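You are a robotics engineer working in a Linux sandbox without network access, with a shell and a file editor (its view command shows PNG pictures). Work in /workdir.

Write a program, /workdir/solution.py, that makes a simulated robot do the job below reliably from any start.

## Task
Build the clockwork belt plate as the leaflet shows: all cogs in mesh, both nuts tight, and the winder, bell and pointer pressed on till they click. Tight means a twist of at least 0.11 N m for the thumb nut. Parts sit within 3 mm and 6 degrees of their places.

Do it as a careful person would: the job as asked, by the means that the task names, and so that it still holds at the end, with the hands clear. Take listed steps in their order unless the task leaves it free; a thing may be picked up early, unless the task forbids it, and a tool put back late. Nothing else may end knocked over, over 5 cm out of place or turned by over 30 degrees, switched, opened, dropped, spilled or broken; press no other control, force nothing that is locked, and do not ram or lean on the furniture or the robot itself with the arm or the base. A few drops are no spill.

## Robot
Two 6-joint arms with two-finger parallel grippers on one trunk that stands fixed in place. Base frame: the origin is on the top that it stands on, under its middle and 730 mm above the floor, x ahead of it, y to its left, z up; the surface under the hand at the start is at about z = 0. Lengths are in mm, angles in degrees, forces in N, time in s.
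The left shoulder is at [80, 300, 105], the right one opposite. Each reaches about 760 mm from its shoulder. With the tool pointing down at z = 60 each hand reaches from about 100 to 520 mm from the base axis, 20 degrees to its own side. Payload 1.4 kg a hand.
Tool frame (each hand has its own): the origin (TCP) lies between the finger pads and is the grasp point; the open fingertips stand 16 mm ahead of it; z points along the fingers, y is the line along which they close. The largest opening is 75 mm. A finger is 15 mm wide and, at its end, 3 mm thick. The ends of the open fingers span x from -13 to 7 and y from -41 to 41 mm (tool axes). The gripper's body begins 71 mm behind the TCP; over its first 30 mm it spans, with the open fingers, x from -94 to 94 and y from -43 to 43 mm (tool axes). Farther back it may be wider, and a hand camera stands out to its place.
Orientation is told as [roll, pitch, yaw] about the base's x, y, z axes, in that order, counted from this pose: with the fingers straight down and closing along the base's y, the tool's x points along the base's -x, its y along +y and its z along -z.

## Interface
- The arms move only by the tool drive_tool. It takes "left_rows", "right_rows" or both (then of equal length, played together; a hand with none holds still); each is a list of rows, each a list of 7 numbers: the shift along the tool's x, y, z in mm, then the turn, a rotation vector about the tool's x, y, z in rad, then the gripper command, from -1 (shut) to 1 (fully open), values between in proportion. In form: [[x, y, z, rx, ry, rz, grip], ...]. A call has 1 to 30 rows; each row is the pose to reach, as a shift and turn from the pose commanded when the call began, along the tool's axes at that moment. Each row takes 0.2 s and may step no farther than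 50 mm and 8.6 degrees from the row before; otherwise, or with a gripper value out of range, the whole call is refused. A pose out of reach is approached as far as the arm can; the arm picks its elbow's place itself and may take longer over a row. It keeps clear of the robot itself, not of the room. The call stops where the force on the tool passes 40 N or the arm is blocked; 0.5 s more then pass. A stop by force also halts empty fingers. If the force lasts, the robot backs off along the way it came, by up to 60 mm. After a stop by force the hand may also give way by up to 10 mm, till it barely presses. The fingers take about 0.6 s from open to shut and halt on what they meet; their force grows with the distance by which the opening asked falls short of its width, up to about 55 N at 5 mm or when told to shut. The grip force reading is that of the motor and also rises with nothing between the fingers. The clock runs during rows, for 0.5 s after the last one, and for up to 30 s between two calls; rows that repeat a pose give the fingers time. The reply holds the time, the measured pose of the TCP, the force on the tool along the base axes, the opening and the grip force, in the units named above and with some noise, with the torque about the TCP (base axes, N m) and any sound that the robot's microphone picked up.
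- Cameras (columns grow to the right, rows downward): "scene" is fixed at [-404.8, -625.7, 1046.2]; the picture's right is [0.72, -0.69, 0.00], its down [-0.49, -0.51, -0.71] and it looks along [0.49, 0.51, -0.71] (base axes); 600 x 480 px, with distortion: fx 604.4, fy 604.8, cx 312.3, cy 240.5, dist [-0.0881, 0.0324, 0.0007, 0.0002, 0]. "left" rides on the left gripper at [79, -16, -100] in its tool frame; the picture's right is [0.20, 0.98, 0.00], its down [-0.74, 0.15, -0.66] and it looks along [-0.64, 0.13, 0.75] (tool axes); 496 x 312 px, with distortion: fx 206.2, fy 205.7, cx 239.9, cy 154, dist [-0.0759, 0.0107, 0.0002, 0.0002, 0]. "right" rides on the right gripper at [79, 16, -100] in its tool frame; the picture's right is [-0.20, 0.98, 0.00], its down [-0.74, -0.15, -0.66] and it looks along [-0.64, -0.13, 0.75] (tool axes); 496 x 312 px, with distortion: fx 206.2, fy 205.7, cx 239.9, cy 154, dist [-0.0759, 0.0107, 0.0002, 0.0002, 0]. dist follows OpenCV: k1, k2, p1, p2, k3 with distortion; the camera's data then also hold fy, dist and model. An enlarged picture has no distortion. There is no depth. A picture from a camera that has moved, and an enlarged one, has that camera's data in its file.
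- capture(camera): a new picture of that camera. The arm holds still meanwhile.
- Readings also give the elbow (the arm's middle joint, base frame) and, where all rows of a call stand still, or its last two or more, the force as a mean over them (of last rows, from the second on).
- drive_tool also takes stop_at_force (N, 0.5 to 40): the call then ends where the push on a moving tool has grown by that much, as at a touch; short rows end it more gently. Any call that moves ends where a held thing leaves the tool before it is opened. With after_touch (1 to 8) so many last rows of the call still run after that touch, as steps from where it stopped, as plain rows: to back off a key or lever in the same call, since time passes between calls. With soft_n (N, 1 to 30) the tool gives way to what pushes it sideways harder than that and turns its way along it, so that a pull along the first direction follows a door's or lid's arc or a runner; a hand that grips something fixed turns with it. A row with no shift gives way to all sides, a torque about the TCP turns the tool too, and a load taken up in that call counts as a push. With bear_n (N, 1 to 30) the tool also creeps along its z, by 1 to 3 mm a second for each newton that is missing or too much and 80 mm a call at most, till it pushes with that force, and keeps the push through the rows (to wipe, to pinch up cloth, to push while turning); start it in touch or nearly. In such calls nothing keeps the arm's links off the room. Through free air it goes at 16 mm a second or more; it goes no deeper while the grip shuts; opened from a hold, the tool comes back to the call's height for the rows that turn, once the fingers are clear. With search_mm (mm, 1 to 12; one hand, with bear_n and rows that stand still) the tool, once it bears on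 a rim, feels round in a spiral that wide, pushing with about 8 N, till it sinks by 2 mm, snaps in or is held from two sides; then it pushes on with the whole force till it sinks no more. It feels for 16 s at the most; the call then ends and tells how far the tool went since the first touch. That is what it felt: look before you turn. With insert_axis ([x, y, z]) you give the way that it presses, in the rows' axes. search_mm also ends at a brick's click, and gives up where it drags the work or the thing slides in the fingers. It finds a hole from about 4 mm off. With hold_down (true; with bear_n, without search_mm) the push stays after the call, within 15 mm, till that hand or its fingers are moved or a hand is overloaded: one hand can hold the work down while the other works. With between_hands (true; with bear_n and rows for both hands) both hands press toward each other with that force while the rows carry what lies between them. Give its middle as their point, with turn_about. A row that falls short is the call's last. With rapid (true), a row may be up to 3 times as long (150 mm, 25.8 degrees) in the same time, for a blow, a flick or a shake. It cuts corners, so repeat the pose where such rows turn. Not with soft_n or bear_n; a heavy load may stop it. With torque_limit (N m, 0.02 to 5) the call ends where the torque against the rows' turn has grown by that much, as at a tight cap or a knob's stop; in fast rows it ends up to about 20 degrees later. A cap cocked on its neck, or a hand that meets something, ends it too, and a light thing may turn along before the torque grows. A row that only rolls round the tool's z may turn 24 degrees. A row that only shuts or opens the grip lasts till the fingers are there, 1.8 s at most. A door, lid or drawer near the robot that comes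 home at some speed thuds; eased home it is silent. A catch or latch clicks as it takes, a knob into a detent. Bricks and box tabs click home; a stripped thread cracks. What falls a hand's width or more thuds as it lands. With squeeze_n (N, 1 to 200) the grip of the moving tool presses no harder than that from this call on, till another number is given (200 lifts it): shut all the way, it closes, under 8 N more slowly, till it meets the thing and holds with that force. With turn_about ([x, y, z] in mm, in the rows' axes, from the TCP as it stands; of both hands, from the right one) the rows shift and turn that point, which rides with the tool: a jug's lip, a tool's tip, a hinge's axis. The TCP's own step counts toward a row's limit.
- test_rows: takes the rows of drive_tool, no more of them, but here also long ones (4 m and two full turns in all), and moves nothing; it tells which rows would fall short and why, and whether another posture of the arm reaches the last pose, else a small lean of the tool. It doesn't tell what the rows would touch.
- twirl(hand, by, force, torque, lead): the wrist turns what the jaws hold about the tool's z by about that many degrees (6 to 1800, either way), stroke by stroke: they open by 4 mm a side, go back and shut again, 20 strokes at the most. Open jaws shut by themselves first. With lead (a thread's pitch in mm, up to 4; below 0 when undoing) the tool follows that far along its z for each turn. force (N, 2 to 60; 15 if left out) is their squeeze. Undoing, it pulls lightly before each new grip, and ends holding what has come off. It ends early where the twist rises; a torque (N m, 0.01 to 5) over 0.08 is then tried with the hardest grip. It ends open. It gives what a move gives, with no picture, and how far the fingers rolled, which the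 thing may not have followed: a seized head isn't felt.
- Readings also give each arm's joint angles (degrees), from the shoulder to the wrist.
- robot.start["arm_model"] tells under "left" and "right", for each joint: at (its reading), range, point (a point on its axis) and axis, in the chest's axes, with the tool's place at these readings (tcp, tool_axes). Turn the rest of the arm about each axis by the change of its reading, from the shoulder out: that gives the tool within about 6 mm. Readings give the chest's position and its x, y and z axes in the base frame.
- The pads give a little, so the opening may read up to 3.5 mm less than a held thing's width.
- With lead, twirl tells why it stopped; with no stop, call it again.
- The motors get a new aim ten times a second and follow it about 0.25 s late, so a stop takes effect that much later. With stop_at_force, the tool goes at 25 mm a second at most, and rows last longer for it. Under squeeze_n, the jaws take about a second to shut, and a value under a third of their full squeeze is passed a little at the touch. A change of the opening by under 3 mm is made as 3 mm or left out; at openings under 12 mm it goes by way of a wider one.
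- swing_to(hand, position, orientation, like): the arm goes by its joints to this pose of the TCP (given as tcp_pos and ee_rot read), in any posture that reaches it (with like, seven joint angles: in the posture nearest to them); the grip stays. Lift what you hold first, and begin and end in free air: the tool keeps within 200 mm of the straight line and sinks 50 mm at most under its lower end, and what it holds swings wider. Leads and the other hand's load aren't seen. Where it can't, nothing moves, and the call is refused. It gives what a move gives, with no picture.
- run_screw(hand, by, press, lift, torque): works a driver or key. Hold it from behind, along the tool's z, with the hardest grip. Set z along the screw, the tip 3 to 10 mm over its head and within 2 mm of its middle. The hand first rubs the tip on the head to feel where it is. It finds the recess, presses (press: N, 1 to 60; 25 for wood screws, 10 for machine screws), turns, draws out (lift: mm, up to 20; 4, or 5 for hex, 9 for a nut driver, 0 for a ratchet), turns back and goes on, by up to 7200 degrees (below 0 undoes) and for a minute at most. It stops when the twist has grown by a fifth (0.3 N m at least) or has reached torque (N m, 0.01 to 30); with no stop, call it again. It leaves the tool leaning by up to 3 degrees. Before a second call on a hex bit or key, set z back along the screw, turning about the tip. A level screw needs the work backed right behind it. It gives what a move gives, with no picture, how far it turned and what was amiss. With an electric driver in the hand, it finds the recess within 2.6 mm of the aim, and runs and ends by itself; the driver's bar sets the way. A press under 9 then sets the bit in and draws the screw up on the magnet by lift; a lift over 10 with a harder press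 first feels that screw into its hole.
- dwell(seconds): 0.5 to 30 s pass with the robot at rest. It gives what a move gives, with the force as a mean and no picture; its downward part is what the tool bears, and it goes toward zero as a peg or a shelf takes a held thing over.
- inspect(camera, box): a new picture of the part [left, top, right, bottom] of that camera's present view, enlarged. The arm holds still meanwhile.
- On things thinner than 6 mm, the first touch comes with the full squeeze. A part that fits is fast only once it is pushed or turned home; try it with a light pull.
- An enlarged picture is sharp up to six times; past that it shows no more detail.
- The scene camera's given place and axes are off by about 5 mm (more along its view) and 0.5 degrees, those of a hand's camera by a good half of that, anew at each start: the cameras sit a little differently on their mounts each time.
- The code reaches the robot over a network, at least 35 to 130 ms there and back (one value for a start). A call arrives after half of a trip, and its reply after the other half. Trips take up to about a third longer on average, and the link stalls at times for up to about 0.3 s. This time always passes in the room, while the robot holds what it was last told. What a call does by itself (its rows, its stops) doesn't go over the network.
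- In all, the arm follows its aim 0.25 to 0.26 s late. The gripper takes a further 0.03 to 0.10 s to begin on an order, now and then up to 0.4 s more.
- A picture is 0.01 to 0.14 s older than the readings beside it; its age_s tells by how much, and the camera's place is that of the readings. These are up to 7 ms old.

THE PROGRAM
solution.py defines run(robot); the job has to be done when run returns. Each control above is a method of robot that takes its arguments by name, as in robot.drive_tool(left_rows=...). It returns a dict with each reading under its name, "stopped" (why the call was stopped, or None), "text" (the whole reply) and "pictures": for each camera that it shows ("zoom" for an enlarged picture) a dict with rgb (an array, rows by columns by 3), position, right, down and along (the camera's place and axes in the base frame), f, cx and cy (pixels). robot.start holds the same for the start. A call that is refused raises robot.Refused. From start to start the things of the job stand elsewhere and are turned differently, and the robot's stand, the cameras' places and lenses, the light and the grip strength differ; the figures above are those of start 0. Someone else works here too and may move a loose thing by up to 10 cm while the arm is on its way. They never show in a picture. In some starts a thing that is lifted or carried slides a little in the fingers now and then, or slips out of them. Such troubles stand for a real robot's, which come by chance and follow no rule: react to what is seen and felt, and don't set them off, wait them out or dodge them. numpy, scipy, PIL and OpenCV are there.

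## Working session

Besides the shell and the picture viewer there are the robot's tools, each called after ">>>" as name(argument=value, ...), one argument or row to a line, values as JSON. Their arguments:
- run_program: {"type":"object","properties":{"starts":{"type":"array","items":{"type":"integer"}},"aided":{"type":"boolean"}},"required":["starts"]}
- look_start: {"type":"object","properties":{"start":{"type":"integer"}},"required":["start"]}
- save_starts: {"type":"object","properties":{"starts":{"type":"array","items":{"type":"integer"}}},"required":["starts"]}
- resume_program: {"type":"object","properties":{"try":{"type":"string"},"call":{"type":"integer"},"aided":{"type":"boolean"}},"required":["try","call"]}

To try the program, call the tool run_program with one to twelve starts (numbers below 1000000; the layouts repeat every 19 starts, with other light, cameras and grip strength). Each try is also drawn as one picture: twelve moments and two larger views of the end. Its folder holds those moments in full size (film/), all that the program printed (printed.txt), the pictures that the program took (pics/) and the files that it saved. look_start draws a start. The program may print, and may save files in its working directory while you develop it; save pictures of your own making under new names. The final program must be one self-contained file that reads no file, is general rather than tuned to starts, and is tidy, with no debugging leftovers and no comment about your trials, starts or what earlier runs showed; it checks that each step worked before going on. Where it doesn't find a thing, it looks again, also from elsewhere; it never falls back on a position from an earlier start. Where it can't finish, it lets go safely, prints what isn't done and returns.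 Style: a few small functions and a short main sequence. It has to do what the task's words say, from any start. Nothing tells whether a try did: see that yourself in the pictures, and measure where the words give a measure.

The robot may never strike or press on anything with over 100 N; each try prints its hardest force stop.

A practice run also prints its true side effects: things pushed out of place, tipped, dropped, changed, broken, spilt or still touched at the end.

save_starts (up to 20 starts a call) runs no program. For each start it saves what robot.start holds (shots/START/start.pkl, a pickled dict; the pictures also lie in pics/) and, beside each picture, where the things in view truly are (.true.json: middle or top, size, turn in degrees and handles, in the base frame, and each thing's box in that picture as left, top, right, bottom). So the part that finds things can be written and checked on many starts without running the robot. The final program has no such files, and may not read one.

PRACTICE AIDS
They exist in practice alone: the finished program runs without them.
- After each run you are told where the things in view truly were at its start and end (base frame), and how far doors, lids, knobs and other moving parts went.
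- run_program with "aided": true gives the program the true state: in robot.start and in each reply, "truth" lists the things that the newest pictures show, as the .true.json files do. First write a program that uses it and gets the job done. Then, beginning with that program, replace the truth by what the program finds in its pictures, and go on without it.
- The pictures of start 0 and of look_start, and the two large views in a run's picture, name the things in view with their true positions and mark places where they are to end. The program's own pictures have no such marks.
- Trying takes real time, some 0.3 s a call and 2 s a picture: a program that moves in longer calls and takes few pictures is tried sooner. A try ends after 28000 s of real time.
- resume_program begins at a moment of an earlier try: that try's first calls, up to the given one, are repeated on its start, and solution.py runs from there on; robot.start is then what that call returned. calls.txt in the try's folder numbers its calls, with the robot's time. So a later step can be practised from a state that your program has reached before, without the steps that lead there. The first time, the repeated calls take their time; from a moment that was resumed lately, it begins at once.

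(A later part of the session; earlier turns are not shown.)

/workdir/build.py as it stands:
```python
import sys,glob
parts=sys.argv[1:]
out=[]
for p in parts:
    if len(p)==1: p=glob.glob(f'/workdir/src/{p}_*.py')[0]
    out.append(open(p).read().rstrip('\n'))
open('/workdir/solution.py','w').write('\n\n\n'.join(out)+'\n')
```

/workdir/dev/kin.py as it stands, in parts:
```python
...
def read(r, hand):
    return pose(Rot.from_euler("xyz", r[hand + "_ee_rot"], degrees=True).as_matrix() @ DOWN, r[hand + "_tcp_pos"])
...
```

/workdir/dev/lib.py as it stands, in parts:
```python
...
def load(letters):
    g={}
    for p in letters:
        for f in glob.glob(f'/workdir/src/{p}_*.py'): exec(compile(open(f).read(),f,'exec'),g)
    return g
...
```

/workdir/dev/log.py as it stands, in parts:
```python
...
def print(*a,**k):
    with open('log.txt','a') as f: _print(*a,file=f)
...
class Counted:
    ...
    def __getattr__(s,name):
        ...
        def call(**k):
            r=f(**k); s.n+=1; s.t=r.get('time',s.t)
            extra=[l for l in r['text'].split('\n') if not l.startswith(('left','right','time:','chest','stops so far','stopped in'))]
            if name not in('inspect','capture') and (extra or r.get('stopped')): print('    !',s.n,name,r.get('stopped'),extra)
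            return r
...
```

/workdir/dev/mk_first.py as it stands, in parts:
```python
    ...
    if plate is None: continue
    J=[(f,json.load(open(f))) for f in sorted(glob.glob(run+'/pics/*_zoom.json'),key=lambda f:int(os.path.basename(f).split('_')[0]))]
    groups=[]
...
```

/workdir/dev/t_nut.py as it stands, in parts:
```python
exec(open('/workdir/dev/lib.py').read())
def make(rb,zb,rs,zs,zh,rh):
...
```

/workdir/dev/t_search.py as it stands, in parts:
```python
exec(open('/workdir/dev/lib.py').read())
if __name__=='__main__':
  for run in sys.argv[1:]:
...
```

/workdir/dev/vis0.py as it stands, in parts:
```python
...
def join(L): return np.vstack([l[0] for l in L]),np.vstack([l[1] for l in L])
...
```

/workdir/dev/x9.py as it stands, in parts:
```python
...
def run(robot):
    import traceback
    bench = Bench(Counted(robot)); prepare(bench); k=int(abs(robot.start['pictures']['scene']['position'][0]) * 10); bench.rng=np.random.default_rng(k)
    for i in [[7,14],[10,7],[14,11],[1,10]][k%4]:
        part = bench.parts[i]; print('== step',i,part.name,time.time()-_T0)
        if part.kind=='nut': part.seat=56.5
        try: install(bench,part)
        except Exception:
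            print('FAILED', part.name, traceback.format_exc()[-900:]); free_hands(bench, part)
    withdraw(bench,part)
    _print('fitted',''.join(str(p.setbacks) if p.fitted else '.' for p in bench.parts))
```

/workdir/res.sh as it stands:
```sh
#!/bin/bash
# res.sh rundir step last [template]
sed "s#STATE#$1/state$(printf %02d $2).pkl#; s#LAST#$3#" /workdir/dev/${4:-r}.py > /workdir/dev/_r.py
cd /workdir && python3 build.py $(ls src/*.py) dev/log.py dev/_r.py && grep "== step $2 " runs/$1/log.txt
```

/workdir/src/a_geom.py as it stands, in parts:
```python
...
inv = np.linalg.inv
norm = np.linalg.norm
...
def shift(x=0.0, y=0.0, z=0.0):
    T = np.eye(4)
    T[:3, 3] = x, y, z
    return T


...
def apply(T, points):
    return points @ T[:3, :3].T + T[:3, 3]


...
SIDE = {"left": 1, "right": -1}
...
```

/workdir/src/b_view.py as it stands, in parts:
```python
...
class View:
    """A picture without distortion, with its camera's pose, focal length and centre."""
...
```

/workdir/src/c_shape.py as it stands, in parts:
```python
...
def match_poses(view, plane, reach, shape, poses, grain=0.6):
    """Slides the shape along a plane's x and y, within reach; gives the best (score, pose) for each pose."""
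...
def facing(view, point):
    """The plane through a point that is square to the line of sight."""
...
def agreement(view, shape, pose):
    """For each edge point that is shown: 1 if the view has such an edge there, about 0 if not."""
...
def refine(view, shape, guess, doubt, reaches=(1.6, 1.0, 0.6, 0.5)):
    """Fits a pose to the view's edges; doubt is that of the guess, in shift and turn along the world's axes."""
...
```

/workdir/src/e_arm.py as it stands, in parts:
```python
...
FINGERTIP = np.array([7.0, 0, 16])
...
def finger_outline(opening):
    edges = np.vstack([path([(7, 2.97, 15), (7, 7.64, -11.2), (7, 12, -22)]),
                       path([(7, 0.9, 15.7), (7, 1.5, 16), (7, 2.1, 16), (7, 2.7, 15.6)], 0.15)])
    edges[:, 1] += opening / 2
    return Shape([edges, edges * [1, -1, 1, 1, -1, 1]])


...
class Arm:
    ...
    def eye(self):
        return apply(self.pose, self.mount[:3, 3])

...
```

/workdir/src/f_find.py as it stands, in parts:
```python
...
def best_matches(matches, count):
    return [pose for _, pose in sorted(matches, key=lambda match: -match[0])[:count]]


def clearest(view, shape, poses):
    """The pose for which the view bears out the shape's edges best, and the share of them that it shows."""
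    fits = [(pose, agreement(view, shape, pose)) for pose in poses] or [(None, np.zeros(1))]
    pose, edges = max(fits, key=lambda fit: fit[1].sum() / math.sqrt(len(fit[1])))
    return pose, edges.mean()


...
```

```bash
cd /workdir; cat > dev/t_fing.py <<'E'
exec(open('/workdir/dev/lib.py').read())
from multiprocessing import Pool
from PIL import Image
def lens(hand):
    s=SIDE[hand]; T=shift(79,-16*s,-100); T[:3,:3]=Rotation.from_matrix(np.column_stack([[.2*s,.98,0],[-.74,.15*s,-.66],[-.64,.13*s,.75]])).as_matrix(); return T
def sets(d):
    fs=sorted(glob.glob(d+'/pics/*_zoom.json'),key=lambda f:int(f.split('/')[-1].split('_')[0]))[:110]
    J=[json.load(open(f)) for f in fs]; out=[]
    for k in range(1,len(J)-1):
        j=J[k]
        if j['position'][2]<400 and norm(np.subtract(j['position'],J[k-1]['position']))<.5 and norm(np.subtract(j['position'],J[k+1]['position']))>5 and j['f']>600 and 230<j['cx']<270 and J[k-1]['f']<j['f']-20: out.append((fs[k],j))
    return out
def old(view,shape,pose0):
    (_, pose), = match_poses(view, facing(view, apply(pose0, FINGERTIP)), 9, shape, [pose0], 0.4)
    pose = refine(view, shape, pose, [4, 4, 4, 0.2, 0.2, 0.2], (1.6, 1, 0.6, 0.4, 0.3))
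    return pose,agreement(view,shape,pose).mean()
def new(view,shape,pose0):
    tip=apply(pose0,FINGERTIP); plane=facing(view,tip)
    guesses=[shift(*step*plane[:3,2])@pose0 for step in range(-12,13,3)]
    poses=best_matches(match_poses(view,plane,11,shape,guesses,0.4),3)
    return clearest(view,shape,[refine(view, shape, pose, [4, 4, 4, 0.2, 0.2, 0.2], (1.6, 1, 0.6, 0.4, 0.3)) for pose in poses])
def job(d):
    out=[]
    for i,(f,j) in enumerate(sets(d)[:6]):
        hand='left' if i<3 else 'right'
        v=View(np.maximum(np.array(Image.open(f[:-4]+'png').convert('RGB')),1),np.eye(4),j['f'],np.array([j['cx'],j['cy']]))
        sh=finger_outline(56); s=d.split('/')[-1]+' '+f.split('/')[-1][:3]+' '+hand[0]
        for m in old,new:
            p,a=m(v,sh,inv(lens(hand))); s+='  %s %.2f'%(apply(lens(hand)@p,FINGERTIP)-FINGERTIP,a)
        out.append(s)
    return '\n'.join(out)
if __name__=='__main__':
    with Pool(4) as P:
        for s in P.map(job,sorted(glob.glob('/workdir/runs/032_*'))+sorted(glob.glob('/workdir/runs/026_*'))): print(s)
E
nproc; python3 dev/t_fing.py > /tmp/fing.txt; wc -l /tmp/fing.txt; grep -E 'start(100|102|110|109)' /tmp/fing.txt; python3 - <<'E'
import re,numpy as np,collections
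G=collections.defaultdict(list)
for l in open('/tmp/fing.txt'):
    if not l.strip(): continue
    w=l.split(); v=[float(x) for x in re.findall(r'-?\d+\.\d*',l)]; G[w[0],w[2]].append(v)
for k,v in G.items():
    v=np.array(v); print(k,len(v),'old %.2f new %.2f'%(np.ptp(v[:,:3],axis=0).max(),np.ptp(v[:,4:7],axis=0).max()),v[:,7].min(),v[:,4:7].mean(0).round(1))
E
```

```text
2
123 /tmp/fing.txt
032_start100 023 l  [ 0.02  2.98 -0.37] 0.58  [-3.45  2.41  5.11] 0.87
032_start100 028 l  [-3.2   2.35  4.68] 0.89  [-3.22  2.35  4.72] 0.89
032_start100 055 l  [ 6.04 -1.4   7.09] 0.39  [ 6.04 -1.4   7.09] 0.39
032_start102 037 l  [ 0.3  -1.95 -3.69] 0.87  [ 0.31 -1.95 -3.71] 0.87
032_start102 042 l  [ 0.39 -1.96 -3.87] 0.90  [ 0.39 -1.96 -3.87] 0.90
032_start102 069 l  [ 6.74 -4.75  6.64] 0.27  [ 4.92 -4.2  12.19] 0.34
032_start102 187 r  [8.76 0.41 1.88] 0.08  [ 3.59  1.57 11.14] 0.11
032_start102 213 r  [-1.72 -8.19 -2.32] 0.05  [ 1.    9.78 16.51] 0.22
032_start109 044 l  [ 1.38 -2.89  1.32] 0.63  [ 2.76 -3.23 -4.46] 0.93
032_start109 066 l  [-2.78 -7.73 -6.29] 0.18  [ 11.47 -11.03  -2.06] 0.20
032_start109 151 l  [8.44 7.43 4.69] 0.02  [9.63 6.   1.78] 0.07
032_start109 180 r  [ 7.41 -9.47  3.67] 0.01  [  7.37 -10.6   10.42] 0.03
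032_start109 196 r  [-1.84 -5.54 -1.43] 0.01  [  6.81 -11.78  13.26] 0.27
032_start109 250 r  [10.47 -5.45  1.72] 0.03  [ 2.4  -8.81 15.32] 0.22
032_start110 036 l  [3.46 1.01 4.33] 0.56  [ 5.42  0.66 -3.86] 0.92
032_start110 041 l  [ 5.29  0.71 -3.63] 0.90  [ 5.32  0.71 -3.7 ] 0.90
032_start110 062 l  [ 0.92 -2.1  -3.91] 0.33  [-7.43  4.45  5.63] 0.37
032_start110 084 r  [6.88 5.06 4.85] 0.10  [ 7.01 -7.85 13.59] 0.04
032_start110 167 r  [ 8.2  -5.17  3.2 ] 0.19  [  0.19 -10.8    9.78] 0.22
032_start110 232 r  [4.85 9.19 4.6 ] 0.18  [ 2.97 12.9   7.05] 0.30
('032_start100', 'l') 3 old 9.24 new 9.49 0.39 [-0.2  1.1  5.6]
('032_start101', 'l') 3 old 8.44 new 8.75 0.37 [ 4.1 -3.  -0.1]
('032_start101', 'r') 2 old 12.55 new 12.84 0.18 [-0.9 -5.2  7.6]
('032_start102', 'l') 3 old 10.51 new 16.06 0.34 [ 1.9 -2.7  1.5]
('032_start102', 'r') 2 old 10.48 new 8.21 0.11 [ 2.3  5.7 13.8]
('032_start103', 'l') 3 old 9.77 new 8.99 0.43 [-2.1  1.8 -5.1]
('032_start103', 'r') 3 old 9.60 new 12.51 0.02 [ 5.6 -5.   5.5]
('032_start104', 'l') 3 old 6.35 new 7.04 0.27 [-5.9 -0.5 -0.4]
('032_start104', 'r') 2 old 14.02 new 4.98 0.17 [ 0.7 -8.7 14.2]
('032_start105', 'l') 3 old 8.50 new 14.20 0.08 [-2.4  4.2 -1. ]
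('032_start106', 'l') 3 old 10.52 new 15.53 0.44 [-1.1  0.2  5.4]
('032_start106', 'r') 3 old 8.82 new 6.12 0.04 [  0.5 -10.5  11.1]
('032_start107', 'l') 3 old 8.03 new 19.56 0.19 [-0.1  2.  -1.8]
('032_start107', 'r') 3 old 11.50 new 15.89 0.27 [ 0.3 -5.5  8.8]
('032_start108', 'l') 3 old 9.48 new 19.81 0.23 [-5.7  2.4  6. ]
('032_start108', 'r') 3 old 9.95 new 23.95 0.02 [ 2.9  1.4 12.9]
('032_start109', 'l') 3 old 15.16 new 17.03 0.07 [ 8.  -2.8 -1.6]
('032_start109', 'r') 3 old 12.31 new 4.97 0.03 [  5.5 -10.4  13. ]
('032_start110', 'l') 3 old 8.24 new 12.85 0.37 [ 1.1  1.9 -0.6]
('032_start110', 'r') 3 old 14.36 new 23.70 0.04 [ 3.4 -1.9 10.1]
('032_start111', 'l') 3 old 9.97 new 9.78 0.41 [ 1.5 -3.5 -1.4]
('032_start111', 'r') 3 old 10.62 new 14.05 0.27 [-0.5 -4.5  2.2]
('026_start19', 'l') 3 old 8.27 new 21.87 0.35 [-2.5 -1.7  2.2]
('026_start19', 'r') 1 old 0.00 new 0.00 0.33 [ 7.1 -8.2  7.1]
('026_start21', 'l') 3 old 12.66 new 14.63 0.42 [-6.8 -4.2  0.9]
('026_start21', 'r') 2 old 11.89 new 16.97 0.32 [ -1.4 -11.3   5.6]
('026_start22', 'l') 3 old 8.98 new 10.15 0.05 [3.6 2.1 0.2]
('026_start22', 'r') 3 old 9.59 new 10.94 0.22 [ 3.4 -8.1 11.9]
('026_start24', 'l') 3 old 10.67 new 14.41 0.04 [ 0.2  2.4 -0.2]
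('026_start24', 'r') 3 old 14.30 new 22.00 0.27 [ 2.4 -2.6 11.8]
('026_start25', 'l') 3 old 8.28 new 8.26 0.48 [-2.2  2.  -3.4]
('026_start25', 'r') 3 old 13.98 new 18.35 0.02 [-0.2 -0.1  9.3]
('026_start26', 'l') 3 old 13.17 new 9.70 0.27 [ 7.9  0.4 -2.6]
('026_start26', 'r') 1 old 0.00 new 0.00 0.09 [-3.9 -4.   0.9]
('026_start27', 'l') 3 old 3.23 new 7.65 0.33 [ 1.7 -8.2  6.2]
('026_start27', 'r') 3 old 7.45 new 13.59 0.41 [ 4.4 -1.4 13.2]
('026_start29', 'l') 3 old 9.10 new 10.26 0.02 [-0.6  3.4  3.9]
('026_start29', 'r') 2 old 8.68 new 4.96 0.04 [ 3.2 -9.3 11. ]
('026_start31', 'l') 3 old 10.86 new 11.27 0.42 [ 1.2 -4.9  4.6]
('026_start31', 'r') 2 old 0.06 new 0.06 0.87 [-6.2 -1.5  1. ]
('026_start32', 'l') 3 old 11.46 new 15.01 0.29 [ 0.   2.2 -2. ]
('026_start32', 'r') 2 old 10.39 new 20.55 0.2 [-4.5 -0.9  5.8]
('026_start33', 'l') 3 old 14.54 new 14.92 0.33 [1.1 7.1 3.9]
('026_start34', 'l') 3 old 11.83 new 21.31 0.18 [-2.1  8.   2.6]
('026_start34', 'r') 2 old 14.62 new 23.91 0.37 [-0.8  0.4 14.3]
```

```bash
cd /workdir; python3 - <<'E'
s=open('dev/log.py').read()
s=s.replace("if not l.startswith(('left','right','time:','chest','stops so far','stopped in'))]","if not l.startswith(('left_','right_','time:','chest','stops so far','stopped in'))]")
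open('dev/log.py','w').write(s)
E
./res.sh 032_start109 11 12; sed -n 355,392p runs/032_start111/log.txt | cut -c1-220; grep -n "== step" runs/032_start109/log.txt | tail -6
```

```text
== step 11 thumb nut: call 480, 2418 s, sim 781
   gap [[-0.03 -1.15 -2.12]] [-0.06  0.1   0.34 -0.22  0.09  0.02] [  49.12   25.28   84.83   69.68   88.38 -101.75]
    ! 587 drive_tool stopped in row 29 (right hand): the torque grew by the amount asked; the commanded pose is now the measured one []
  twist 0.47 [-0.02 -1.49  0.57 -0.21 -0.28  3.16] 82.22631382445945
  twist 0.59 [-0.07 -1.15  0.04  0.42 -0.39  3.55] 85.78382727383952
  stroke -101.6609661253197 85.78382727383952 -248.3980752104207 0.59
    v137_plate 0.71 [323.96  43.47  -1.09   0.03   0.33  -2.12] 534
    v138_pin_thumb_nut 0.80 [-0.15  0.25  0.04  0.1   0.64  0.41]
  check 0.79523176 -0.41116918898177063 0.15272340027843434 0.6434646015838963 160.37528737898316
== step 12 butterfly winder: call 596, 3313 s, sim 967
butterfly winder [ 297.75 -303.1    17.83] right 19.597857697441356
Setback: the right arm stopped: out of reach.
butterfly winder [ 297.75 -303.1    17.83] right 23.384797718766904
Setback: the right arm stopped: out of reach.
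butterfly winder [ 297.75 -303.1    17.83] right 26.721373115761942
Setback: the right arm stopped: out of reach.
butterfly winder [ 297.75 -303.1    17.83] right 29.87021132110781
    v139_loose_butterfly_winder 0.80 (array([ 289.9 , -303.35,   16.68]), 100.7)
  loose [ 289.9  -303.35   16.68] -0.3780784232902157
   gap [[-0.07  0.31  3.56]] [-0.11 -0.17 -0.66  1.   -0.25 -0.07] [ -2.19   5.11 122.61  53.37  88.63   4.98]
   gap [[-2.15  1.26  5.52]] [ 0.16 -0.37 -0.82  1.77 -0.18 -0.01] [ -2.19   5.11 122.61  53.37  88.63   4.98]
   gap [[-4.18  1.13  5.35]] [ 0.18 -0.67 -0.42  1.78 -0.09  0.01] [ -2.19   5.11 122.61  53.37  88.63   4.98]
   gap [[-3.89  0.72  5.26]] [ 0.14 -0.59 -0.48  1.77  0.    0.07] [ -2.19   5.11 122.61  53.37  88.63   4.98]
    v140_held_butterfly_winder 0.88 [ 1.58 -0.3  -2.63 -0.59  1.48  0.71]
butterfly winder [ 318.96 -140.56   17.4 ] right 25.429834079457486
    v141_loose_butterfly_winder 0.81 (array([ 317.69, -139.92,   13.91]), 102.8)
  loose [ 317.69 -139.92   13.91] -4.236664849922208
   gap [[-4.93 -2.76  1.23]] [-0.1  -1.41  0.03  2.03 -0.46 -0.79] [ 32.13 -22.92 154.85   5.1   89.5    3.92]
   gap [[-4.55 -2.54  0.44]] [ 0.34 -0.75 -0.38  2.26  0.61  0.68] [ 32.13 -22.92 154.85   5.1   89.5    3.92]
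    ! 626 drive_tool stopped in row 8 (right hand): the force on the tool passed its limit at 40 N (the readings are from after the stop); the commanded pose is now the measured one []
Setback: the right arm stopped: stopped in row 8 (right hand): the force on the tool passed its limit at 40 N (the readings are from after the stop); the commanded pose is now the measured one.
butterfly winder [ 317.69 -139.92   18.15] right 28.541844535007492
    v142_loose_butterfly_winder 0.80 (array([ 317.76, -140.13,   13.66]), 102.1)
  loose [ 317.76 -140.13   13.66] -4.157397754544851
   gap [[-4.03 -2.08  0.05]] [ 0.26 -0.2  -0.58  2.07  0.34  0.26] [ 31.89 -20.03 151.08   9.59  89.21   4.03]
   gap [[-4.35 -2.89 -1.15]] [ 0.14 -0.22 -0.26  1.78  0.33  0.25] [ 31.89 -20.03 151.08   9.59  89.21   4.03]
   gap [[-3.86 -2.18  0.12]] [-0.04 -0.29 -0.48  1.94 -0.05  0.26] [ 31.89 -20.03 151.08   9.59  89.21   4.03]
   gap [[-4.36 -2.16 -0.85]] [ 0.12 -0.52  0.06  1.34  0.11  0.29] [ 31.89 -20.03 151.08   9.59  89.21   4.03]
    v143_held_butterfly_winder 0.88 [ 1.32  1.02 -2.29 -0.53 -1.99  2.28]
260:== step 10 thumb nut: call 370, 1685 s, sim 592
313:== step 11 thumb nut: call 480, 2418 s, sim 781
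413:== step 12 butterfly winder: call 695, 3609 s, sim 1135
527:== step 13 silver bell: call 851, 4318 s, sim 1521
551:== step 14 red pointer: call 888, 4462 s, sim 1564
666:== step 15 : call 1025, 4880 s, sim 1824
```

>>> resume_program(
  try="032_start109",
  call=480,
)

```text
start 109: the program ran to its end; ended at 1483 s after 490 calls; force stops 0; side effects: none; picture: runs/033_start109/film.png
truly, at the start (base frame, mm): belt plate middle [317.0, 100.0, 36.0], turned -90.0 degrees; large gold cog middle [345.0, -75.0, 18.0], turned 36.0 degrees; copper double cog middle [463.0, -92.0, 22.0], turned -79.0 degrees; middle silver cog middle [265.0, 270.0, 17.0], turned 22.0 degrees; gold double cog middle [345.0, 265.0, 22.0], turned 92.0 degrees; single copper cog middle [300.0, 394.0, 18.0], turned 15.0 degrees; small silver cog middle [267.0, -191.0, 18.0], turned -85.0 degrees; cream collar middle [525.0, 345.0, 14.0], turned 8.0 degrees; bridge bar middle [455.0, 100.0, 22.0], turned -90.0 degrees; black pillar middle [393.0, 384.0, 23.0], turned -2.0 degrees; black pillar middle [355.0, -207.0, 23.0], turned 125.0 degrees; thumb nut middle [438.0, 404.0, 16.0], turned -131.0 degrees; thumb nut middle [217.0, -188.0, 16.0], turned -146.0 degrees; butterfly winder middle [537.0, -150.0, 10.0], turned -103.0 degrees; silver bell middle [208.0, 362.0, 18.0], turned 27.0 degrees; red pointer middle [405.0, -218.0, 16.0], turned -177.0 degrees
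truly, at the end (base frame, mm): belt plate middle [320.0, 96.0, 36.0], turned -88.0 degrees; large gold cog middle [306.0, 149.0, 29.0], turned 63.0 degrees; copper double cog middle [351.0, 146.0, 33.0], turned -62.0 degrees; middle silver cog middle [353.0, 100.0, 38.0], turned -10.0 degrees; gold double cog middle [353.0, 67.0, 33.0], turned 74.0 degrees; single copper cog middle [309.0, 58.0, 29.0], turned -74.0 degrees; small silver cog middle [306.0, 18.0, 29.0], turned -51.0 degrees; cream collar middle [353.0, 100.0, 25.0], turned -40.0 degrees; bridge bar middle [352.0, 107.0, 49.0], turned -89.0 degrees; black pillar middle [350.0, 183.0, 33.0], turned -31.0 degrees; black pillar middle [354.0, 31.0, 33.0], turned 156.0 degrees; thumb nut middle [350.0, 183.0, 58.0], turned 169.0 degrees; thumb nut middle [355.0, 31.0, 58.0], turned 91.0 degrees; butterfly winder middle [538.0, -151.0, 10.0], turned -104.0 degrees; silver bell middle [208.0, 362.0, 18.0], turned 27.0 degrees; red pointer middle [405.0, -219.0, 16.0], turned -177.0 degrees
```

```bash
cd /workdir; grep -n '!\|Setback' runs/033_start109/log.txt | cut -c1-400; grep -v plate runs/033_start109/log.txt | cut -c1-150 | sed -n 10,70p
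```

```text
4:    ! 481 drive_tool None ["left joints allow a turn about the tool's z of: [120.0, -120.0]"]
5:    ! 482 drive_tool None ["left joints allow a turn about the tool's z of: [120.0, -30.0]"]
6:    ! 483 drive_tool None ["right joints allow a turn about the tool's z of: [120.0, -130.0]"]
7:    ! 484 drive_tool None ["right joints allow a turn about the tool's z of: [120.0, -130.0]"]
10:    ! 487 drive_tool None ["right joints allow a turn about the tool's z of: [120.0, -130.0]"]
12:    ! 488 drive_tool None ["right joints allow a turn about the tool's z of: [120.0, -130.0]"]
14:    ! 489 drive_tool None ["right joints allow a turn about the tool's z of: [120.0, -130.0]"]
15:    ! 490 drive_tool None ["right joints allow a turn about the tool's z of: [120.0, -130.0]"]
17:    ! 492 drive_tool None ["right joints allow a turn about the tool's z of: [10.0, -10.0]"]
18:    ! 493 drive_tool None ["right joints allow a turn about the tool's z of: [10.0, -50.0]"]
22:    ! 496 drive_tool None ["right joints allow a turn about the tool's z of: [10.0, -60.0]"]
24:    ! 497 drive_tool None ["right joints allow a turn about the tool's z of: [10.0, -60.0]"]
26:    ! 498 drive_tool None ["right joints allow a turn about the tool's z of: [10.0, -60.0]"]
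28:    ! 499 drive_tool None ["right joints allow a turn about the tool's z of: [10.0, -70.0]"]
29:    ! 500 drive_tool None ["right joints allow a turn about the tool's z of: [10.0, -80.0]"]
30:    ! 501 drive_tool None ["right joints allow a turn about the tool's z of: [10.0, -80.0]"]
35:    ! 504 drive_tool None ["right joints allow a turn about the tool's z of: [10.0, -230.0]"]
36:    ! 505 drive_tool None ["right joints allow a turn about the tool's z of: [0.0, -240.0]"]
38:    ! 506 drive_tool None ["right joints allow a turn about the tool's z of: [0.0, -240.0]"]
39:    ! 507 drive_tool None ["right joints allow a turn about the tool's z of: [0.0, -240.0]"]
40:    ! 508 drive_tool None ["right joints allow a turn about the tool's z of: [70.0, 0.0]"]
42:    ! 511 drive_tool None ["right joints allow a turn about the tool's z of: [70.0, -30.0]"]
44:    ! 512 drive_tool None ["right joints allow a turn about the tool's z of: [70.0, -170.0]"]
46:    ! 513 drive_tool None ["right joints allow a turn about the tool's z of: [70.0, -170.0]"]
47:    ! 514 drive_tool None ["right joints allow a turn about the tool's z of: [70.0, -160.0]"]
48:    ! 515 drive_tool None ["right joints allow a turn about the tool's z of: [0.0, -230.0]"]
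50:    ! 516 drive_tool None ["right joints allow a turn about the tool's z of: [0.0, -240.0]"]
51:    ! 517 drive_tool None ["right joints allow a turn about the tool's z of: [0.0, -240.0]"]
52:    ! 518 drive_tool None ["right joints allow a turn about the tool's z of: [70.0, 0.0]"]
54:    ! 521 drive_tool None ["right joints allow a turn about the tool's z of: [60.0, -30.0]"]
56:    ! 522 drive_tool None ["right joints allow a turn about the tool's z of: [60.0, -30.0]"]
58:    ! 523 drive_tool None ["right joints allow a turn about the tool's z of: [60.0, -30.0]"]
59:    ! 524 drive_tool None ["right joints allow a turn about the tool's z of: [60.0, -170.0]"]
60:    ! 525 drive_tool None ["right joints allow a turn about the tool's z of: [0.0, -240.0]"]
62:    ! 526 drive_tool None ["right joints allow a turn about the tool's z of: [0.0, -240.0]"]
63:    ! 527 drive_tool None ["right joints allow a turn about the tool's z of: [0.0, -240.0]"]
64:    ! 528 drive_tool None ["right joints allow a turn about the tool's z of: [70.0, -10.0]"]
66:    ! 531 drive_tool None ["right joints allow a turn about the tool's z of: [60.0, -30.0]"]
68:    ! 532 drive_tool None ["right joints allow a turn about the tool's z of: [60.0, -30.0]"]
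70:    ! 533 drive_tool None ["right joints allow a turn about the tool's z of: [60.0, -30.0]"]
71:    ! 534 drive_tool None ["right joints allow a turn about the tool's z of: [60.0, -170.0]"]
72:    ! 535 drive_tool None ["right joints allow a turn about the tool's z of: [0.0, -230.0]"]
74:    ! 536 drive_tool None ["right joints allow a turn about the tool's z of: [0.0, -230.0]"]
75:    ! 537 drive_tool None ["right joints allow a turn about the tool's z of: [0.0, -230.0]"]
76:    ! 538 drive_tool None ["right joints allow a turn about the tool's z of: [70.0, 0.0]"]
78:    ! 541 drive_tool None ["right joints allow a turn about the tool's z of: [60.0, -20.0]"]
80:    ! 542 drive_tool None ["right joints allow a turn about the tool's z of: [60.0, -20.0]"]
81:    ! 543 drive_tool None ["right joints allow a turn about the tool's z of: [60.0, -40.0]"]
82:    ! 544 drive_tool None ["right joints allow a turn about the tool's z of: [0.0, -230.0]"]
84:    ! 545 drive_tool None ["right joints allow a turn about the tool's z of: [0.0, -90.0]"]
85:    ! 546 drive_tool None ["right joints allow a turn about the tool's z of: [0.0, -90.0]"]
86:    ! 547 drive_tool None ["right joints allow a turn about the tool's z of: [70.0, 0.0]"]
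88:    ! 550 drive_tool None ["right joints allow a turn about the tool's z of: [60.0, -30.0]"]
90:    ! 551 drive_tool None ["right joints allow a turn about the tool's z of: [60.0, -30.0]"]
92:    ! 552 drive_tool None ["right joints allow a turn about the tool's z of: [60.0, -30.0]"]
93:    ! 553 drive_tool None ["right joints allow a turn about the tool's z of: [60.0, -170.0]"]
94:    ! 554 drive_tool None ["right joints allow a turn about the tool's z of: [0.0, -230.0]"]
96:    ! 555 drive_tool None ["right joints allow a turn about the tool's z of: [0.0, -100.0]"]
97:    ! 556 drive_tool None ["right joints allow a turn about the tool's z of: [0.0, -100.0]"]
98:    ! 557 drive_tool None ["right joints allow a turn about the tool's z of: [70.0, 0.0]"]
100:    ! 560 drive_tool None ["right joints allow a turn about the tool's z of: [60.0, -20.0]"]
102:    ! 561 drive_tool None ["right joints allow a turn about the tool's z of: [60.0, -20.0]"]
104:    ! 562 drive_tool None ["right joints allow a turn about the tool's z of: [60.0, -20.0]"]
105:    ! 563 drive_tool None ["right joints allow a turn about the tool's z of: [60.0, -20.0]"]
106:Setback: the fingers missed the part.
107:    ! 564 drive_tool None ["right joints allow a turn about the tool's z of: [60.0, -20.0]"]
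108:    ! 565 drive_tool None ["right joints allow a turn about the tool's z of: [60.0, -170.0]"]
109:    ! 566 drive_tool None ["right joints allow a turn about the tool's z of: [120.0, -120.0]"]
113:    ! 569 drive_tool None ["right joints allow a turn about the tool's z of: [10.0, -40.0]"]
117:    ! 571 drive_tool None ["right joints allow a turn about the tool's z of: [10.0, -60.0]"]
119:    ! 572 drive_tool None ["right joints allow a turn about the tool's z of: [10.0, -60.0]"]
121:    ! 573 drive_tool None ["right joints allow a turn about the tool's z of: [10.0, -60.0]"]
123:    ! 574 drive_tool None ["right joints allow a turn about the tool's z of: [10.0, -60.0]"]
125:    ! 575 drive_tool None ["right joints allow a turn about the tool's z of: [10.0, -60.0]"]
126:    ! 576 drive_tool None ["right joints allow a turn about the tool's z of: [10.0, -60.0]"]
127:Setback: the fingers missed the part.
128:    ! 577 drive_tool None ["right joints allow a turn about the tool's z of: [10.0, -60.0]"]
129:    ! 578 drive_tool None ["right joints allow a turn about the tool's z of: [10.0, -20.0]"]
130:    ! 579 drive_tool None ["right joints allow a turn about the tool's z of: [120.0, -120.0]"]
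134:    ! 582 drive_tool None ["right joints allow a turn about the tool's z of: [30.0, -20.0]"]
138:    ! 584 drive_tool None ["right joints allow a turn about the tool's z of: [30.0, -50.0]"]
140:    ! 585 drive_tool None ["right joints allow a turn about the tool's z of: [30.0, -50.0]"]
142:    ! 586 drive_tool None ["right joints allow a turn about the tool's z of: [30.0, -50.0]"]
144:    ! 587 drive_tool None ["right joints allow a turn about the tool's z of: [30.0, -50.0]"]
146:    ! 588 drive_tool None ["right joints allow a turn about the tool's z of: [30.0, -50.0]"]
147:    ! 589 drive_tool None ["right joints allow a turn about the tool's z of: [30.0, -50.0]"]
148:Setback: the fingers missed the part.
149:    ! 590 drive_tool None ["right joints allow a turn about the tool's z of: [30.0, -50.0]"]
150:    ! 591 drive_tool None ["right joints allow a turn about the tool's z of: [30.0, -50.0]"]
151:    ! 592 drive_tool None ["right joints allow a turn about the tool's z of: [120.0, -120.0]"]
155:    ! 595 drive_tool None ["right joints allow a turn about the tool's z of: [50.0, -10.0]"]
159:    ! 598 drive_tool None ["right joints allow a turn about the tool's z of: [70.0, -10.0]"]
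161:    ! 599 drive_tool None ["right joints allow a turn about the tool's z of: [70.0, -10.0]"]
163:    ! 600 drive_tool None ["right joints allow a turn about the tool's z of: [70.0, -10.0]"]
165:    ! 601 drive_tool None ["right joints allow a turn about the tool's z of: [70.0, -10.0]"]
167:    ! 602 drive_tool None ["right joints allow a turn about the tool's z of: [70.0, -10.0]"]
168:    ! 603 drive_tool None ["right joints allow a turn about the tool's z of: [70.0, -10.0]"]
169:Setback: the fingers missed the part.
170:    ! 604 drive_tool None ["right joints allow a turn about the tool's z of: [70.0, -10.0]"]
171:    ! 605 drive_tool None ["right joints allow a turn about the tool's z of: [30.0, -10.0]"]
172:    ! 606 drive_tool None ["right joints allow a turn about the tool's z of: [120.0, -120.0]"]
176:    ! 609 drive_tool None ["right joints allow a turn about the tool's z of: [30.0, -60.0]"]
180:    ! 611 drive_tool None ["right joints allow a turn about the tool's z of: [30.0, -40.0]"]
182:    ! 612 drive_tool None ["right joints allow a turn about the tool's z of: [30.0, -40.0]"]
184:    ! 613 drive_tool None ["right joints allow a turn about the tool's z of: [30.0, -40.0]"]
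186:    ! 614 drive_tool None ["right joints allow a turn about the tool's z of: [30.0, -40.0]"]
188:    ! 615 drive_tool None ["right joints allow a turn about the tool's z of: [30.0, -40.0]"]
189:    ! 616 drive_tool None ["right joints allow a turn about the tool's z of: [30.0, -50.0]"]
190:    ! 617 drive_tool None ["right joints allow a turn about the tool's z of: [0.0, -70.0]"]
192:    ! 618 drive_tool None ["right joints allow a turn about the tool's z of: [0.0, -70.0]"]
193:    ! 619 drive_tool None ["right joints allow a turn about the tool's z of: [0.0, -70.0]"]
194:    ! 620 drive_tool None ["right joints allow a turn about the tool's z of: [70.0, 0.0]"]
196:    ! 623 drive_tool None ["right joints allow a turn about the tool's z of: [70.0, -10.0]"]
198:    ! 624 drive_tool None ["right joints allow a turn about the tool's z of: [60.0, -10.0]"]
200:    ! 625 drive_tool None ["right joints allow a turn about the tool's z of: [60.0, -10.0]"]
201:    ! 626 drive_tool None ["right joints allow a turn about the tool's z of: [60.0, -20.0]"]
202:    ! 627 drive_tool None ["right joints allow a turn about the tool's z of: [0.0, -70.0]"]
204:    ! 628 drive_tool None ["right joints allow a turn about the tool's z of: [0.0, -70.0]"]
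205:    ! 629 drive_tool None ["right joints allow a turn about the tool's z of: [0.0, -70.0]"]
206:    ! 630 drive_tool None ["right joints allow a turn about the tool's z of: [70.0, 0.0]"]
208:    ! 633 drive_tool None ["right joints allow a turn about the tool's z of: [60.0, -10.0]"]
210:    ! 634 drive_tool None ["right joints allow a turn about the tool's z of: [60.0, -10.0]"]
212:    ! 635 drive_tool None ["right joints allow a turn about the tool's z of: [60.0, -10.0]"]
213:    ! 636 drive_tool None ["right joints allow a turn about the tool's z of: [70.0, -30.0]"]
214:    ! 637 drive_tool None ["right joints allow a turn about the tool's z of: [0.0, -70.0]"]
216:    ! 638 drive_tool None ["right joints allow a turn about the tool's z of: [0.0, -70.0]"]
217:    ! 639 drive_tool None ["right joints allow a turn about the tool's z of: [0.0, -70.0]"]
218:    ! 640 drive_tool None ["right joints allow a turn about the tool's z of: [70.0, -10.0]"]
220:    ! 643 drive_tool None ["right joints allow a turn about the tool's z of: [60.0, -20.0]"]
222:    ! 644 drive_tool None ["right joints allow a turn about the tool's z of: [60.0, -10.0]"]
224:    ! 645 drive_tool None ["right joints allow a turn about the tool's z of: [60.0, -10.0]"]
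225:    ! 646 drive_tool None ["right joints allow a turn about the tool's z of: [60.0, -20.0]"]
226:    ! 647 drive_tool None ["right joints allow a turn about the tool's z of: [0.0, -70.0]"]
228:    ! 648 drive_tool None ["right joints allow a turn about the tool's z of: [0.0, -60.0]"]
229:    ! 649 drive_tool None ["right joints allow a turn about the tool's z of: [0.0, -60.0]"]
230:    ! 650 drive_tool None ["right joints allow a turn about the tool's z of: [60.0, -10.0]"]
232:    ! 653 drive_tool None ["right joints allow a turn about the tool's z of: [60.0, -10.0]"]
234:    ! 654 drive_tool None ["right joints allow a turn about the tool's z of: [60.0, -10.0]"]
235:    ! 655 drive_tool None ["right joints allow a turn about the tool's z of: [60.0, -30.0]"]
236:    ! 656 drive_tool None ["right joints allow a turn about the tool's z of: [0.0, -70.0]"]
238:    ! 657 drive_tool None ["right joints allow a turn about the tool's z of: [0.0, -70.0]"]
239:    ! 658 drive_tool None ["right joints allow a turn about the tool's z of: [0.0, -70.0]"]
240:    ! 659 drive_tool None ["right joints allow a turn about the tool's z of: [70.0, -10.0]"]
242:    ! 662 drive_tool None ["right joints allow a turn about the tool's z of: [60.0, -20.0]"]
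244:    ! 663 drive_tool None ["right joints allow a turn about the tool's z of: [60.0, -20.0]"]
245:    ! 664 drive_tool None ["right joints allow a turn about the tool's z of: [60.0, -30.0]"]
246:    ! 665 drive_tool None ["right joints allow a turn about the tool's z of: [0.0, -80.0]"]
248:    ! 666 drive_tool None ["right joints allow a turn about the tool's z of: [0.0, -70.0]"]
249:    ! 667 drive_tool None ["right joints allow a turn about the tool's z of: [0.0, -70.0]"]
250:    ! 668 drive_tool None ["right joints allow a turn about the tool's z of: [70.0, -10.0]"]
252:    ! 671 drive_tool None ["right joints allow a turn about the tool's z of: [70.0, -10.0]"]
254:    ! 672 drive_tool None ["right joints allow a turn about the tool's z of: [60.0, -20.0]"]
256:    ! 673 drive_tool None ["right joints allow a turn about the tool's z of: [60.0, -20.0]"]
257:    ! 674 drive_tool None ["right joints allow a turn about the tool's z of: [60.0, -30.0]"]
258:    ! 675 drive_tool None ["right joints allow a turn about the tool's z of: [0.0, -90.0]"]
260:    ! 676 drive_tool None ["right joints allow a turn about the tool's z of: [0.0, -80.0]"]
261:    ! 677 drive_tool None ["right joints allow a turn about the tool's z of: [0.0, -80.0]"]
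262:    ! 678 drive_tool None ["right joints allow a turn about the tool's z of: [70.0, -10.0]"]
< truncated lines 159-294 >
...f: [60.0, -20.0]"]
467:    ! 851 drive_tool None ["right joints allow a turn about the tool's z of: [60.0, -170.0]"]
468:    ! 852 drive_tool None ["right joints allow a turn about the tool's z of: [0.0, -230.0]"]
470:    ! 853 drive_tool None ["right joints allow a turn about the tool's z of: [0.0, -90.0]"]
471:    ! 854 drive_tool None ["right joints allow a turn about the tool's z of: [0.0, -90.0]"]
472:    ! 855 drive_tool None ["right joints allow a turn about the tool's z of: [70.0, -10.0]"]
474:    ! 858 drive_tool None ["right joints allow a turn about the tool's z of: [70.0, -20.0]"]
476:    ! 859 drive_tool None ["right joints allow a turn about the tool's z of: [70.0, -20.0]"]
478:    ! 860 drive_tool None ["right joints allow a turn about the tool's z of: [70.0, -20.0]"]
479:    ! 861 drive_tool None ["right joints allow a turn about the tool's z of: [70.0, -160.0]"]
480:    ! 862 drive_tool None ["right joints allow a turn about the tool's z of: [0.0, -100.0]"]
482:    ! 863 drive_tool None ["right joints allow a turn about the tool's z of: [0.0, -80.0]"]
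483:    ! 864 drive_tool None ["right joints allow a turn about the tool's z of: [0.0, -80.0]"]
484:    ! 865 drive_tool None ["right joints allow a turn about the tool's z of: [70.0, -10.0]"]
486:    ! 868 drive_tool None ["right joints allow a turn about the tool's z of: [70.0, -10.0]"]
488:    ! 869 drive_tool None ["right joints allow a turn about the tool's z of: [70.0, -20.0]"]
490:    ! 870 drive_tool None ["right joints allow a turn about the tool's z of: [70.0, -20.0]"]
491:    ! 871 drive_tool None ["right joints allow a turn about the tool's z of: [70.0, -30.0]"]
492:    ! 872 drive_tool None ["right joints allow a turn about the tool's z of: [0.0, -90.0]"]
494:    ! 873 drive_tool None ["right joints allow a turn about the tool's z of: [0.0, -90.0]"]
495:    ! 874 drive_tool None ["right joints allow a turn about the tool's z of: [0.0, -90.0]"]
496:    ! 875 drive_tool None ["right joints allow a turn about the tool's z of: [70.0, -10.0]"]
498:    ! 878 drive_tool None ["right joints allow a turn about the tool's z of: [70.0, -10.0]"]
500:    ! 879 drive_tool None ["right joints allow a turn about the tool's z of: [70.0, -10.0]"]
501:    ! 880 drive_tool None ["right joints allow a turn about the tool's z of: [70.0, -160.0]"]
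502:    ! 881 drive_tool None ["right joints allow a turn about the tool's z of: [0.0, -100.0]"]
504:    ! 882 drive_tool None ["right joints allow a turn about the tool's z of: [0.0, -90.0]"]
505:    ! 883 drive_tool None ["right joints allow a turn about the tool's z of: [0.0, -90.0]"]
506:    ! 884 drive_tool None ["right joints allow a turn about the tool's z of: [70.0, -10.0]"]
508:    ! 887 drive_tool None ["right joints allow a turn about the tool's z of: [70.0, -20.0]"]
510:    ! 888 drive_tool None ["right joints allow a turn about the tool's z of: [70.0, -20.0]"]
512:    ! 889 drive_tool None ["right joints allow a turn about the tool's z of: [70.0, -20.0]"]
513:    ! 890 drive_tool None ["right joints allow a turn about the tool's z of: [70.0, -160.0]"]
514:    ! 891 drive_tool None ["right joints allow a turn about the tool's z of: [0.0, -90.0]"]
516:    ! 892 drive_tool None ["right joints allow a turn about the tool's z of: [0.0, -80.0]"]
517:    ! 893 drive_tool None ["right joints allow a turn about the tool's z of: [0.0, -80.0]"]
518:    ! 894 drive_tool None ["right joints allow a turn about the tool's z of: [70.0, -20.0]"]
520:    ! 897 drive_tool None ["right joints allow a turn about the tool's z of: [70.0, -20.0]"]
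522:    ! 898 drive_tool None ["right joints allow a turn about the tool's z of: [70.0, -20.0]"]
524:    ! 899 drive_tool None ["right joints allow a turn about the tool's z of: [70.0, -20.0]"]
525:    ! 900 drive_tool None ["right joints allow a turn about the tool's z of: [70.0, -160.0]"]
526:    ! 901 drive_tool None ["right joints allow a turn about the tool's z of: [0.0, -90.0]"]
528:    ! 902 drive_tool None ["right joints allow a turn about the tool's z of: [0.0, -80.0]"]
529:    ! 903 drive_tool None ["right joints allow a turn about the tool's z of: [0.0, -80.0]"]
530:    ! 904 drive_tool None ["right joints allow a turn about the tool's z of: [70.0, -10.0]"]
532:    ! 907 drive_tool None ["right joints allow a turn about the tool's z of: [70.0, -20.0]"]
534:    ! 908 drive_tool None ["right joints allow a turn about the tool's z of: [70.0, -20.0]"]
536:    ! 909 drive_tool None ["right joints allow a turn about the tool's z of: [70.0, -20.0]"]
537:    ! 910 drive_tool None ["right joints allow a turn about the tool's z of: [70.0, -160.0]"]
538:    ! 911 drive_tool None ["right joints allow a turn about the tool's z of: [0.0, -80.0]"]
540:    ! 912 drive_tool None ["right joints allow a turn about the tool's z of: [0.0, -80.0]"]
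541:    ! 913 drive_tool None ["right joints allow a turn about the tool's z of: [0.0, -80.0]"]
542:    ! 914 drive_tool None ["right joints allow a turn about the tool's z of: [70.0, -20.0]"]
544:    ! 917 drive_tool None ["right joints allow a turn about the tool's z of: [70.0, -10.0]"]
546:    ! 918 drive_tool None ["right joints allow a turn about the tool's z of: [70.0, -20.0]"]
548:    ! 919 drive_tool None ["right joints allow a turn about the tool's z of: [70.0, -20.0]"]
549:    ! 920 drive_tool None ["right joints allow a turn about the tool's z of: [70.0, -160.0]"]
550:    ! 921 drive_tool None ["right joints allow a turn about the tool's z of: [0.0, -90.0]"]
552:    ! 922 drive_tool None ["right joints allow a turn about the tool's z of: [0.0, -80.0]"]
553:    ! 923 drive_tool None ["right joints allow a turn about the tool's z of: [0.0, -80.0]"]
554:    ! 924 drive_tool None ["right joints allow a turn about the tool's z of: [70.0, -10.0]"]
556:    ! 927 drive_tool None ["right joints allow a turn about the tool's z of: [70.0, -20.0]"]
558:    ! 928 drive_tool None ["right joints allow a turn about the tool's z of: [70.0, -20.0]"]
560:    ! 929 drive_tool None ["right joints allow a turn about the tool's z of: [70.0, -20.0]"]
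561:    ! 930 drive_tool None ["right joints allow a turn about the tool's z of: [70.0, -160.0]"]
562:    ! 931 drive_tool None ["right joints allow a turn about the tool's z of: [0.0, -100.0]"]
564:    ! 932 drive_tool None ["right joints allow a turn about the tool's z of: [0.0, -90.0]"]
565:    ! 933 drive_tool None ["right joints allow a turn about the tool's z of: [0.0, -90.0]"]
566:    ! 934 drive_tool None ["right joints allow a turn about the tool's z of: [70.0, -10.0]"]
568:    ! 937 drive_tool None ["right joints allow a turn about the tool's z of: [70.0, -20.0]"]
570:    ! 938 drive_tool None ["right joints allow a turn about the tool's z of: [70.0, -20.0]"]
571:    ! 939 drive_tool None ["right joints allow a turn about the tool's z of: [70.0, -160.0]"]
572:    ! 940 drive_tool None ["right joints allow a turn about the tool's z of: [0.0, -90.0]"]
574:    ! 941 drive_tool None ["right joints allow a turn about the tool's z of: [0.0, -80.0]"]
575:    ! 942 drive_tool None ["right joints allow a turn about the tool's z of: [0.0, -80.0]"]
576:    ! 943 drive_tool None ["right joints allow a turn about the tool's z of: [70.0, -10.0]"]
578:    ! 946 drive_tool None ["right joints allow a turn about the tool's z of: [70.0, -20.0]"]
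580:    ! 947 drive_tool None ["right joints allow a turn about the tool's z of: [70.0, -20.0]"]
581:    ! 948 drive_tool None ["right joints allow a turn about the tool's z of: [70.0, -160.0]"]
582:    ! 949 drive_tool None ["right joints allow a turn about the tool's z of: [0.0, -100.0]"]
584:    ! 950 drive_tool None ["right joints allow a turn about the tool's z of: [0.0, -80.0]"]
585:    ! 951 drive_tool None ["right joints allow a turn about the tool's z of: [0.0, -80.0]"]
586:    ! 952 drive_tool None ["right joints allow a turn about the tool's z of: [70.0, -10.0]"]
588:    ! 955 drive_tool None ["right joints allow a turn about the tool's z of: [70.0, -20.0]"]
590:    ! 956 drive_tool None ["right joints allow a turn about the tool's z of: [70.0, -20.0]"]
592:    ! 957 drive_tool None ["right joints allow a turn about the tool's z of: [70.0, -20.0]"]
593:    ! 958 drive_tool None ["right joints allow a turn about the tool's z of: [70.0, -160.0]"]
594:    ! 959 drive_tool stopped in row 6 (right hand): the torque grew by the amount asked; the commanded pose is now the measured one ["right joints allow a turn about the tool's z of: [40.0, -70.0]"]
595:    ! 961 drive_tool None ["right joints allow a turn about the tool's z of: [40.0, -200.0]"]
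596:    ! 962 drive_tool None ["right joints allow a turn about the tool's z of: [40.0, -200.0]"]
598:    ! 963 drive_tool None ["right joints allow a turn about the tool's z of: [30.0, -210.0]"]
601:    ! 964 drive_tool None ["right joints allow a turn about the tool's z of: [30.0, -210.0]"]
602:    ! 965 drive_tool None ["right joints allow a turn about the tool's z of: [30.0, -210.0]"]
603:    ! 966 drive_tool None ["right joints allow a turn about the tool's z of: [30.0, -40.0]"]
608:    ! 969 drive_tool None ["right joints allow a turn about the tool's z of: [120.0, -120.0]"]
609:    ! 970 drive_tool None ["right joints allow a turn about the tool's z of: [30.0, -120.0]"]
    ! 487 drive_tool None ["right joints allow a turn about the tool's z of: [120.0, -130.0]"]
   gap [[-0.01 -2.4  -2.36]] [-0.54  0.47  0.27 -0.25 -0.03 -0.46] [ 34.22  -4.63 131.71  52.01  88.15   3.84]
    ! 488 drive_tool None ["right joints allow a turn about the tool's z of: [120.0, -130.0]"]
   gap [[ 0.51 -0.13 -1.64]] [ 0.09  0.35  0.11 -0.36  0.2  -0.03] [ 34.22  -4.63 131.71  52.01  88.15   3.84]
    ! 489 drive_tool None ["right joints allow a turn about the tool's z of: [120.0, -130.0]"]
    ! 490 drive_tool None ["right joints allow a turn about the tool's z of: [120.0, -130.0]"]
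    v002_held_thumb_nut 0.77 [ 1.58  0.84 -0.16 -0.42  0.1  -1.15]
    ! 492 drive_tool None ["right joints allow a turn about the tool's z of: [10.0, -10.0]"]
    ! 493 drive_tool None ["right joints allow a turn about the tool's z of: [10.0, -50.0]"]
   gap [[ 0.21 -0.36 -4.62]] [ 0.07  0.47  0.2  -0.27  0.29 -0.07] [ 43.1   37.56  62.92  78.55  88.39 100.86]
    v003_held_thumb_nut 0.76 [-0.11  0.22  0.23  0.11  0.19  0.3 ]
    ! 496 drive_tool None ["right joints allow a turn about the tool's z of: [10.0, -60.0]"]
   gap [[ 1.47  0.25 -2.11]] [-0.08  0.66 -0.62  0.21  0.08 -0.17] [ 44.11  36.95  64.81  77.83  88.63 101.8 ]
    ! 497 drive_tool None ["right joints allow a turn about the tool's z of: [10.0, -60.0]"]
   gap [[-1.39 -1.23 -3.21]] [-0.04  0.34  0.18  0.2  -0.12  0.06] [ 44.11  36.95  64.81  77.83  88.63 101.8 ]
    ! 498 drive_tool None ["right joints allow a turn about the tool's z of: [10.0, -60.0]"]
   gap [[ 0.22 -0.32 -3.5 ]] [ 0.07  0.32  0.23 -0.26  0.27  0.08] [ 44.11  36.95  64.81  77.83  88.63 101.8 ]
    ! 499 drive_tool None ["right joints allow a turn about the tool's z of: [10.0, -70.0]"]
    ! 500 drive_tool None ["right joints allow a turn about the tool's z of: [10.0, -80.0]"]
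    ! 501 drive_tool None ["right joints allow a turn about the tool's z of: [10.0, -80.0]"]
  depth [6.19] 5.405659928477881 [ 1.03 -0.2 ]
    v005_held_thumb_nut 0.73 [ 0.01  0.06 -0.04  0.03  0.53 -0.49]
  entry 4.801339426487184 5.479971267858083 0.3272708005645231 0.3388124280238165
    ! 504 drive_tool None ["right joints allow a turn about the tool's z of: [10.0, -230.0]"]
    ! 505 drive_tool None ["right joints allow a turn about the tool's z of: [0.0, -240.0]"]
  stroke 101.99935682629865 111.47463095527398 2042.0157738387552 0.01
    ! 506 drive_tool None ["right joints allow a turn about the tool's z of: [0.0, -240.0]"]
    ! 507 drive_tool None ["right joints allow a turn about the tool's z of: [0.0, -240.0]"]
    ! 508 drive_tool None ["right joints allow a turn about the tool's z of: [70.0, 0.0]"]
    ! 511 drive_tool None ["right joints allow a turn about the tool's z of: [70.0, -30.0]"]
   gap [[1.82 1.93 0.24]] [ 0.02  1.01 -1.9   0.82  0.03  0.01] [45.33 49.98 44.88 84.24 88.15 42.26]
    ! 512 drive_tool None ["right joints allow a turn about the tool's z of: [70.0, -170.0]"]
   gap [[ 1.29  2.07 -3.44]] [ 0.09  0.93 -0.89  0.03  0.04 -0.02] [45.33 49.98 44.88 84.24 88.15 42.26]
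    ! 513 drive_tool None ["right joints allow a turn about the tool's z of: [70.0, -170.0]"]
    ! 514 drive_tool None ["right joints allow a turn about the tool's z of: [70.0, -160.0]"]
    ! 515 drive_tool None ["right joints allow a turn about the tool's z of: [0.0, -230.0]"]
  stroke 42.330104954396425 109.18217191209129 1975.1637068810603 0.03
    ! 516 drive_tool None ["right joints allow a turn about the tool's z of: [0.0, -240.0]"]
    ! 517 drive_tool None ["right joints allow a turn about the tool's z of: [0.0, -240.0]"]
    ! 518 drive_tool None ["right joints allow a turn about the tool's z of: [70.0, 0.0]"]
    ! 521 drive_tool None ["right joints allow a turn about the tool's z of: [60.0, -30.0]"]
   gap [[ 1.02  0.98 -3.8 ]] [-0.02  1.06 -0.99  0.35 -0.03  0.11] [44.86 49.39 45.95 83.75 88.15 48.75]
    ! 522 drive_tool None ["right joints allow a turn about the tool's z of: [60.0, -30.0]"]
   gap [[-1.43 -2.22 -3.93]] [-0.13  0.32  0.48  0.12 -0.13 -0.  ] [44.86 49.39 45.95 83.75 88.15 48.75]
    ! 523 drive_tool None ["right joints allow a turn about the tool's z of: [60.0, -30.0]"]
    ! 524 drive_tool None ["right joints allow a turn about the tool's z of: [60.0, -170.0]"]
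    ! 525 drive_tool None ["right joints allow a turn about the tool's z of: [0.0, -240.0]"]
  stroke 48.86928885114415 109.38606465505822 1914.6469310771463 0.07
    ! 526 drive_tool None ["right joints allow a turn about the tool's z of: [0.0, -240.0]"]
    ! 527 drive_tool None ["right joints allow a turn about the tool's z of: [0.0, -240.0]"]
    ! 528 drive_tool None ["right joints allow a turn about the tool's z of: [70.0, -10.0]"]
    ! 531 drive_tool None ["right joints allow a turn about the tool's z of: [60.0, -30.0]"]
   gap [[ 1.77  1.73 -0.33]] [-0.    0.46 -0.8   0.06  0.02  0.1 ] [44.77 49.76 45.26 84.07 88.15 48.69]
    ! 532 drive_tool None ["right joints allow a turn about the tool's z of: [60.0, -30.0]"]
   gap [[-0.33 -0.13 -4.01]] [-0.02  0.51  0.08 -0.1  -0.11 -0.02] [44.77 49.76 45.26 84.07 88.15 48.69]
    ! 533 drive_tool None ["right joints allow a turn about the tool's z of: [60.0, -30.0]"]
    ! 534 drive_tool None ["right joints allow a turn about the tool's z of: [60.0, -170.0]"]
    ! 535 drive_tool None ["right joints allow a turn about the tool's z of: [0.0, -230.0]"]
  stroke 48.90122071407879 109.10131875610048 1854.4468330351247 0.05
    ! 536 drive_tool None ["right joints allow a turn about the tool's z of: [0.0, -230.0]"]
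    ! 537 drive_tool None ["right joints allow a turn about the tool's z of: [0.0, -230.0]"]
```

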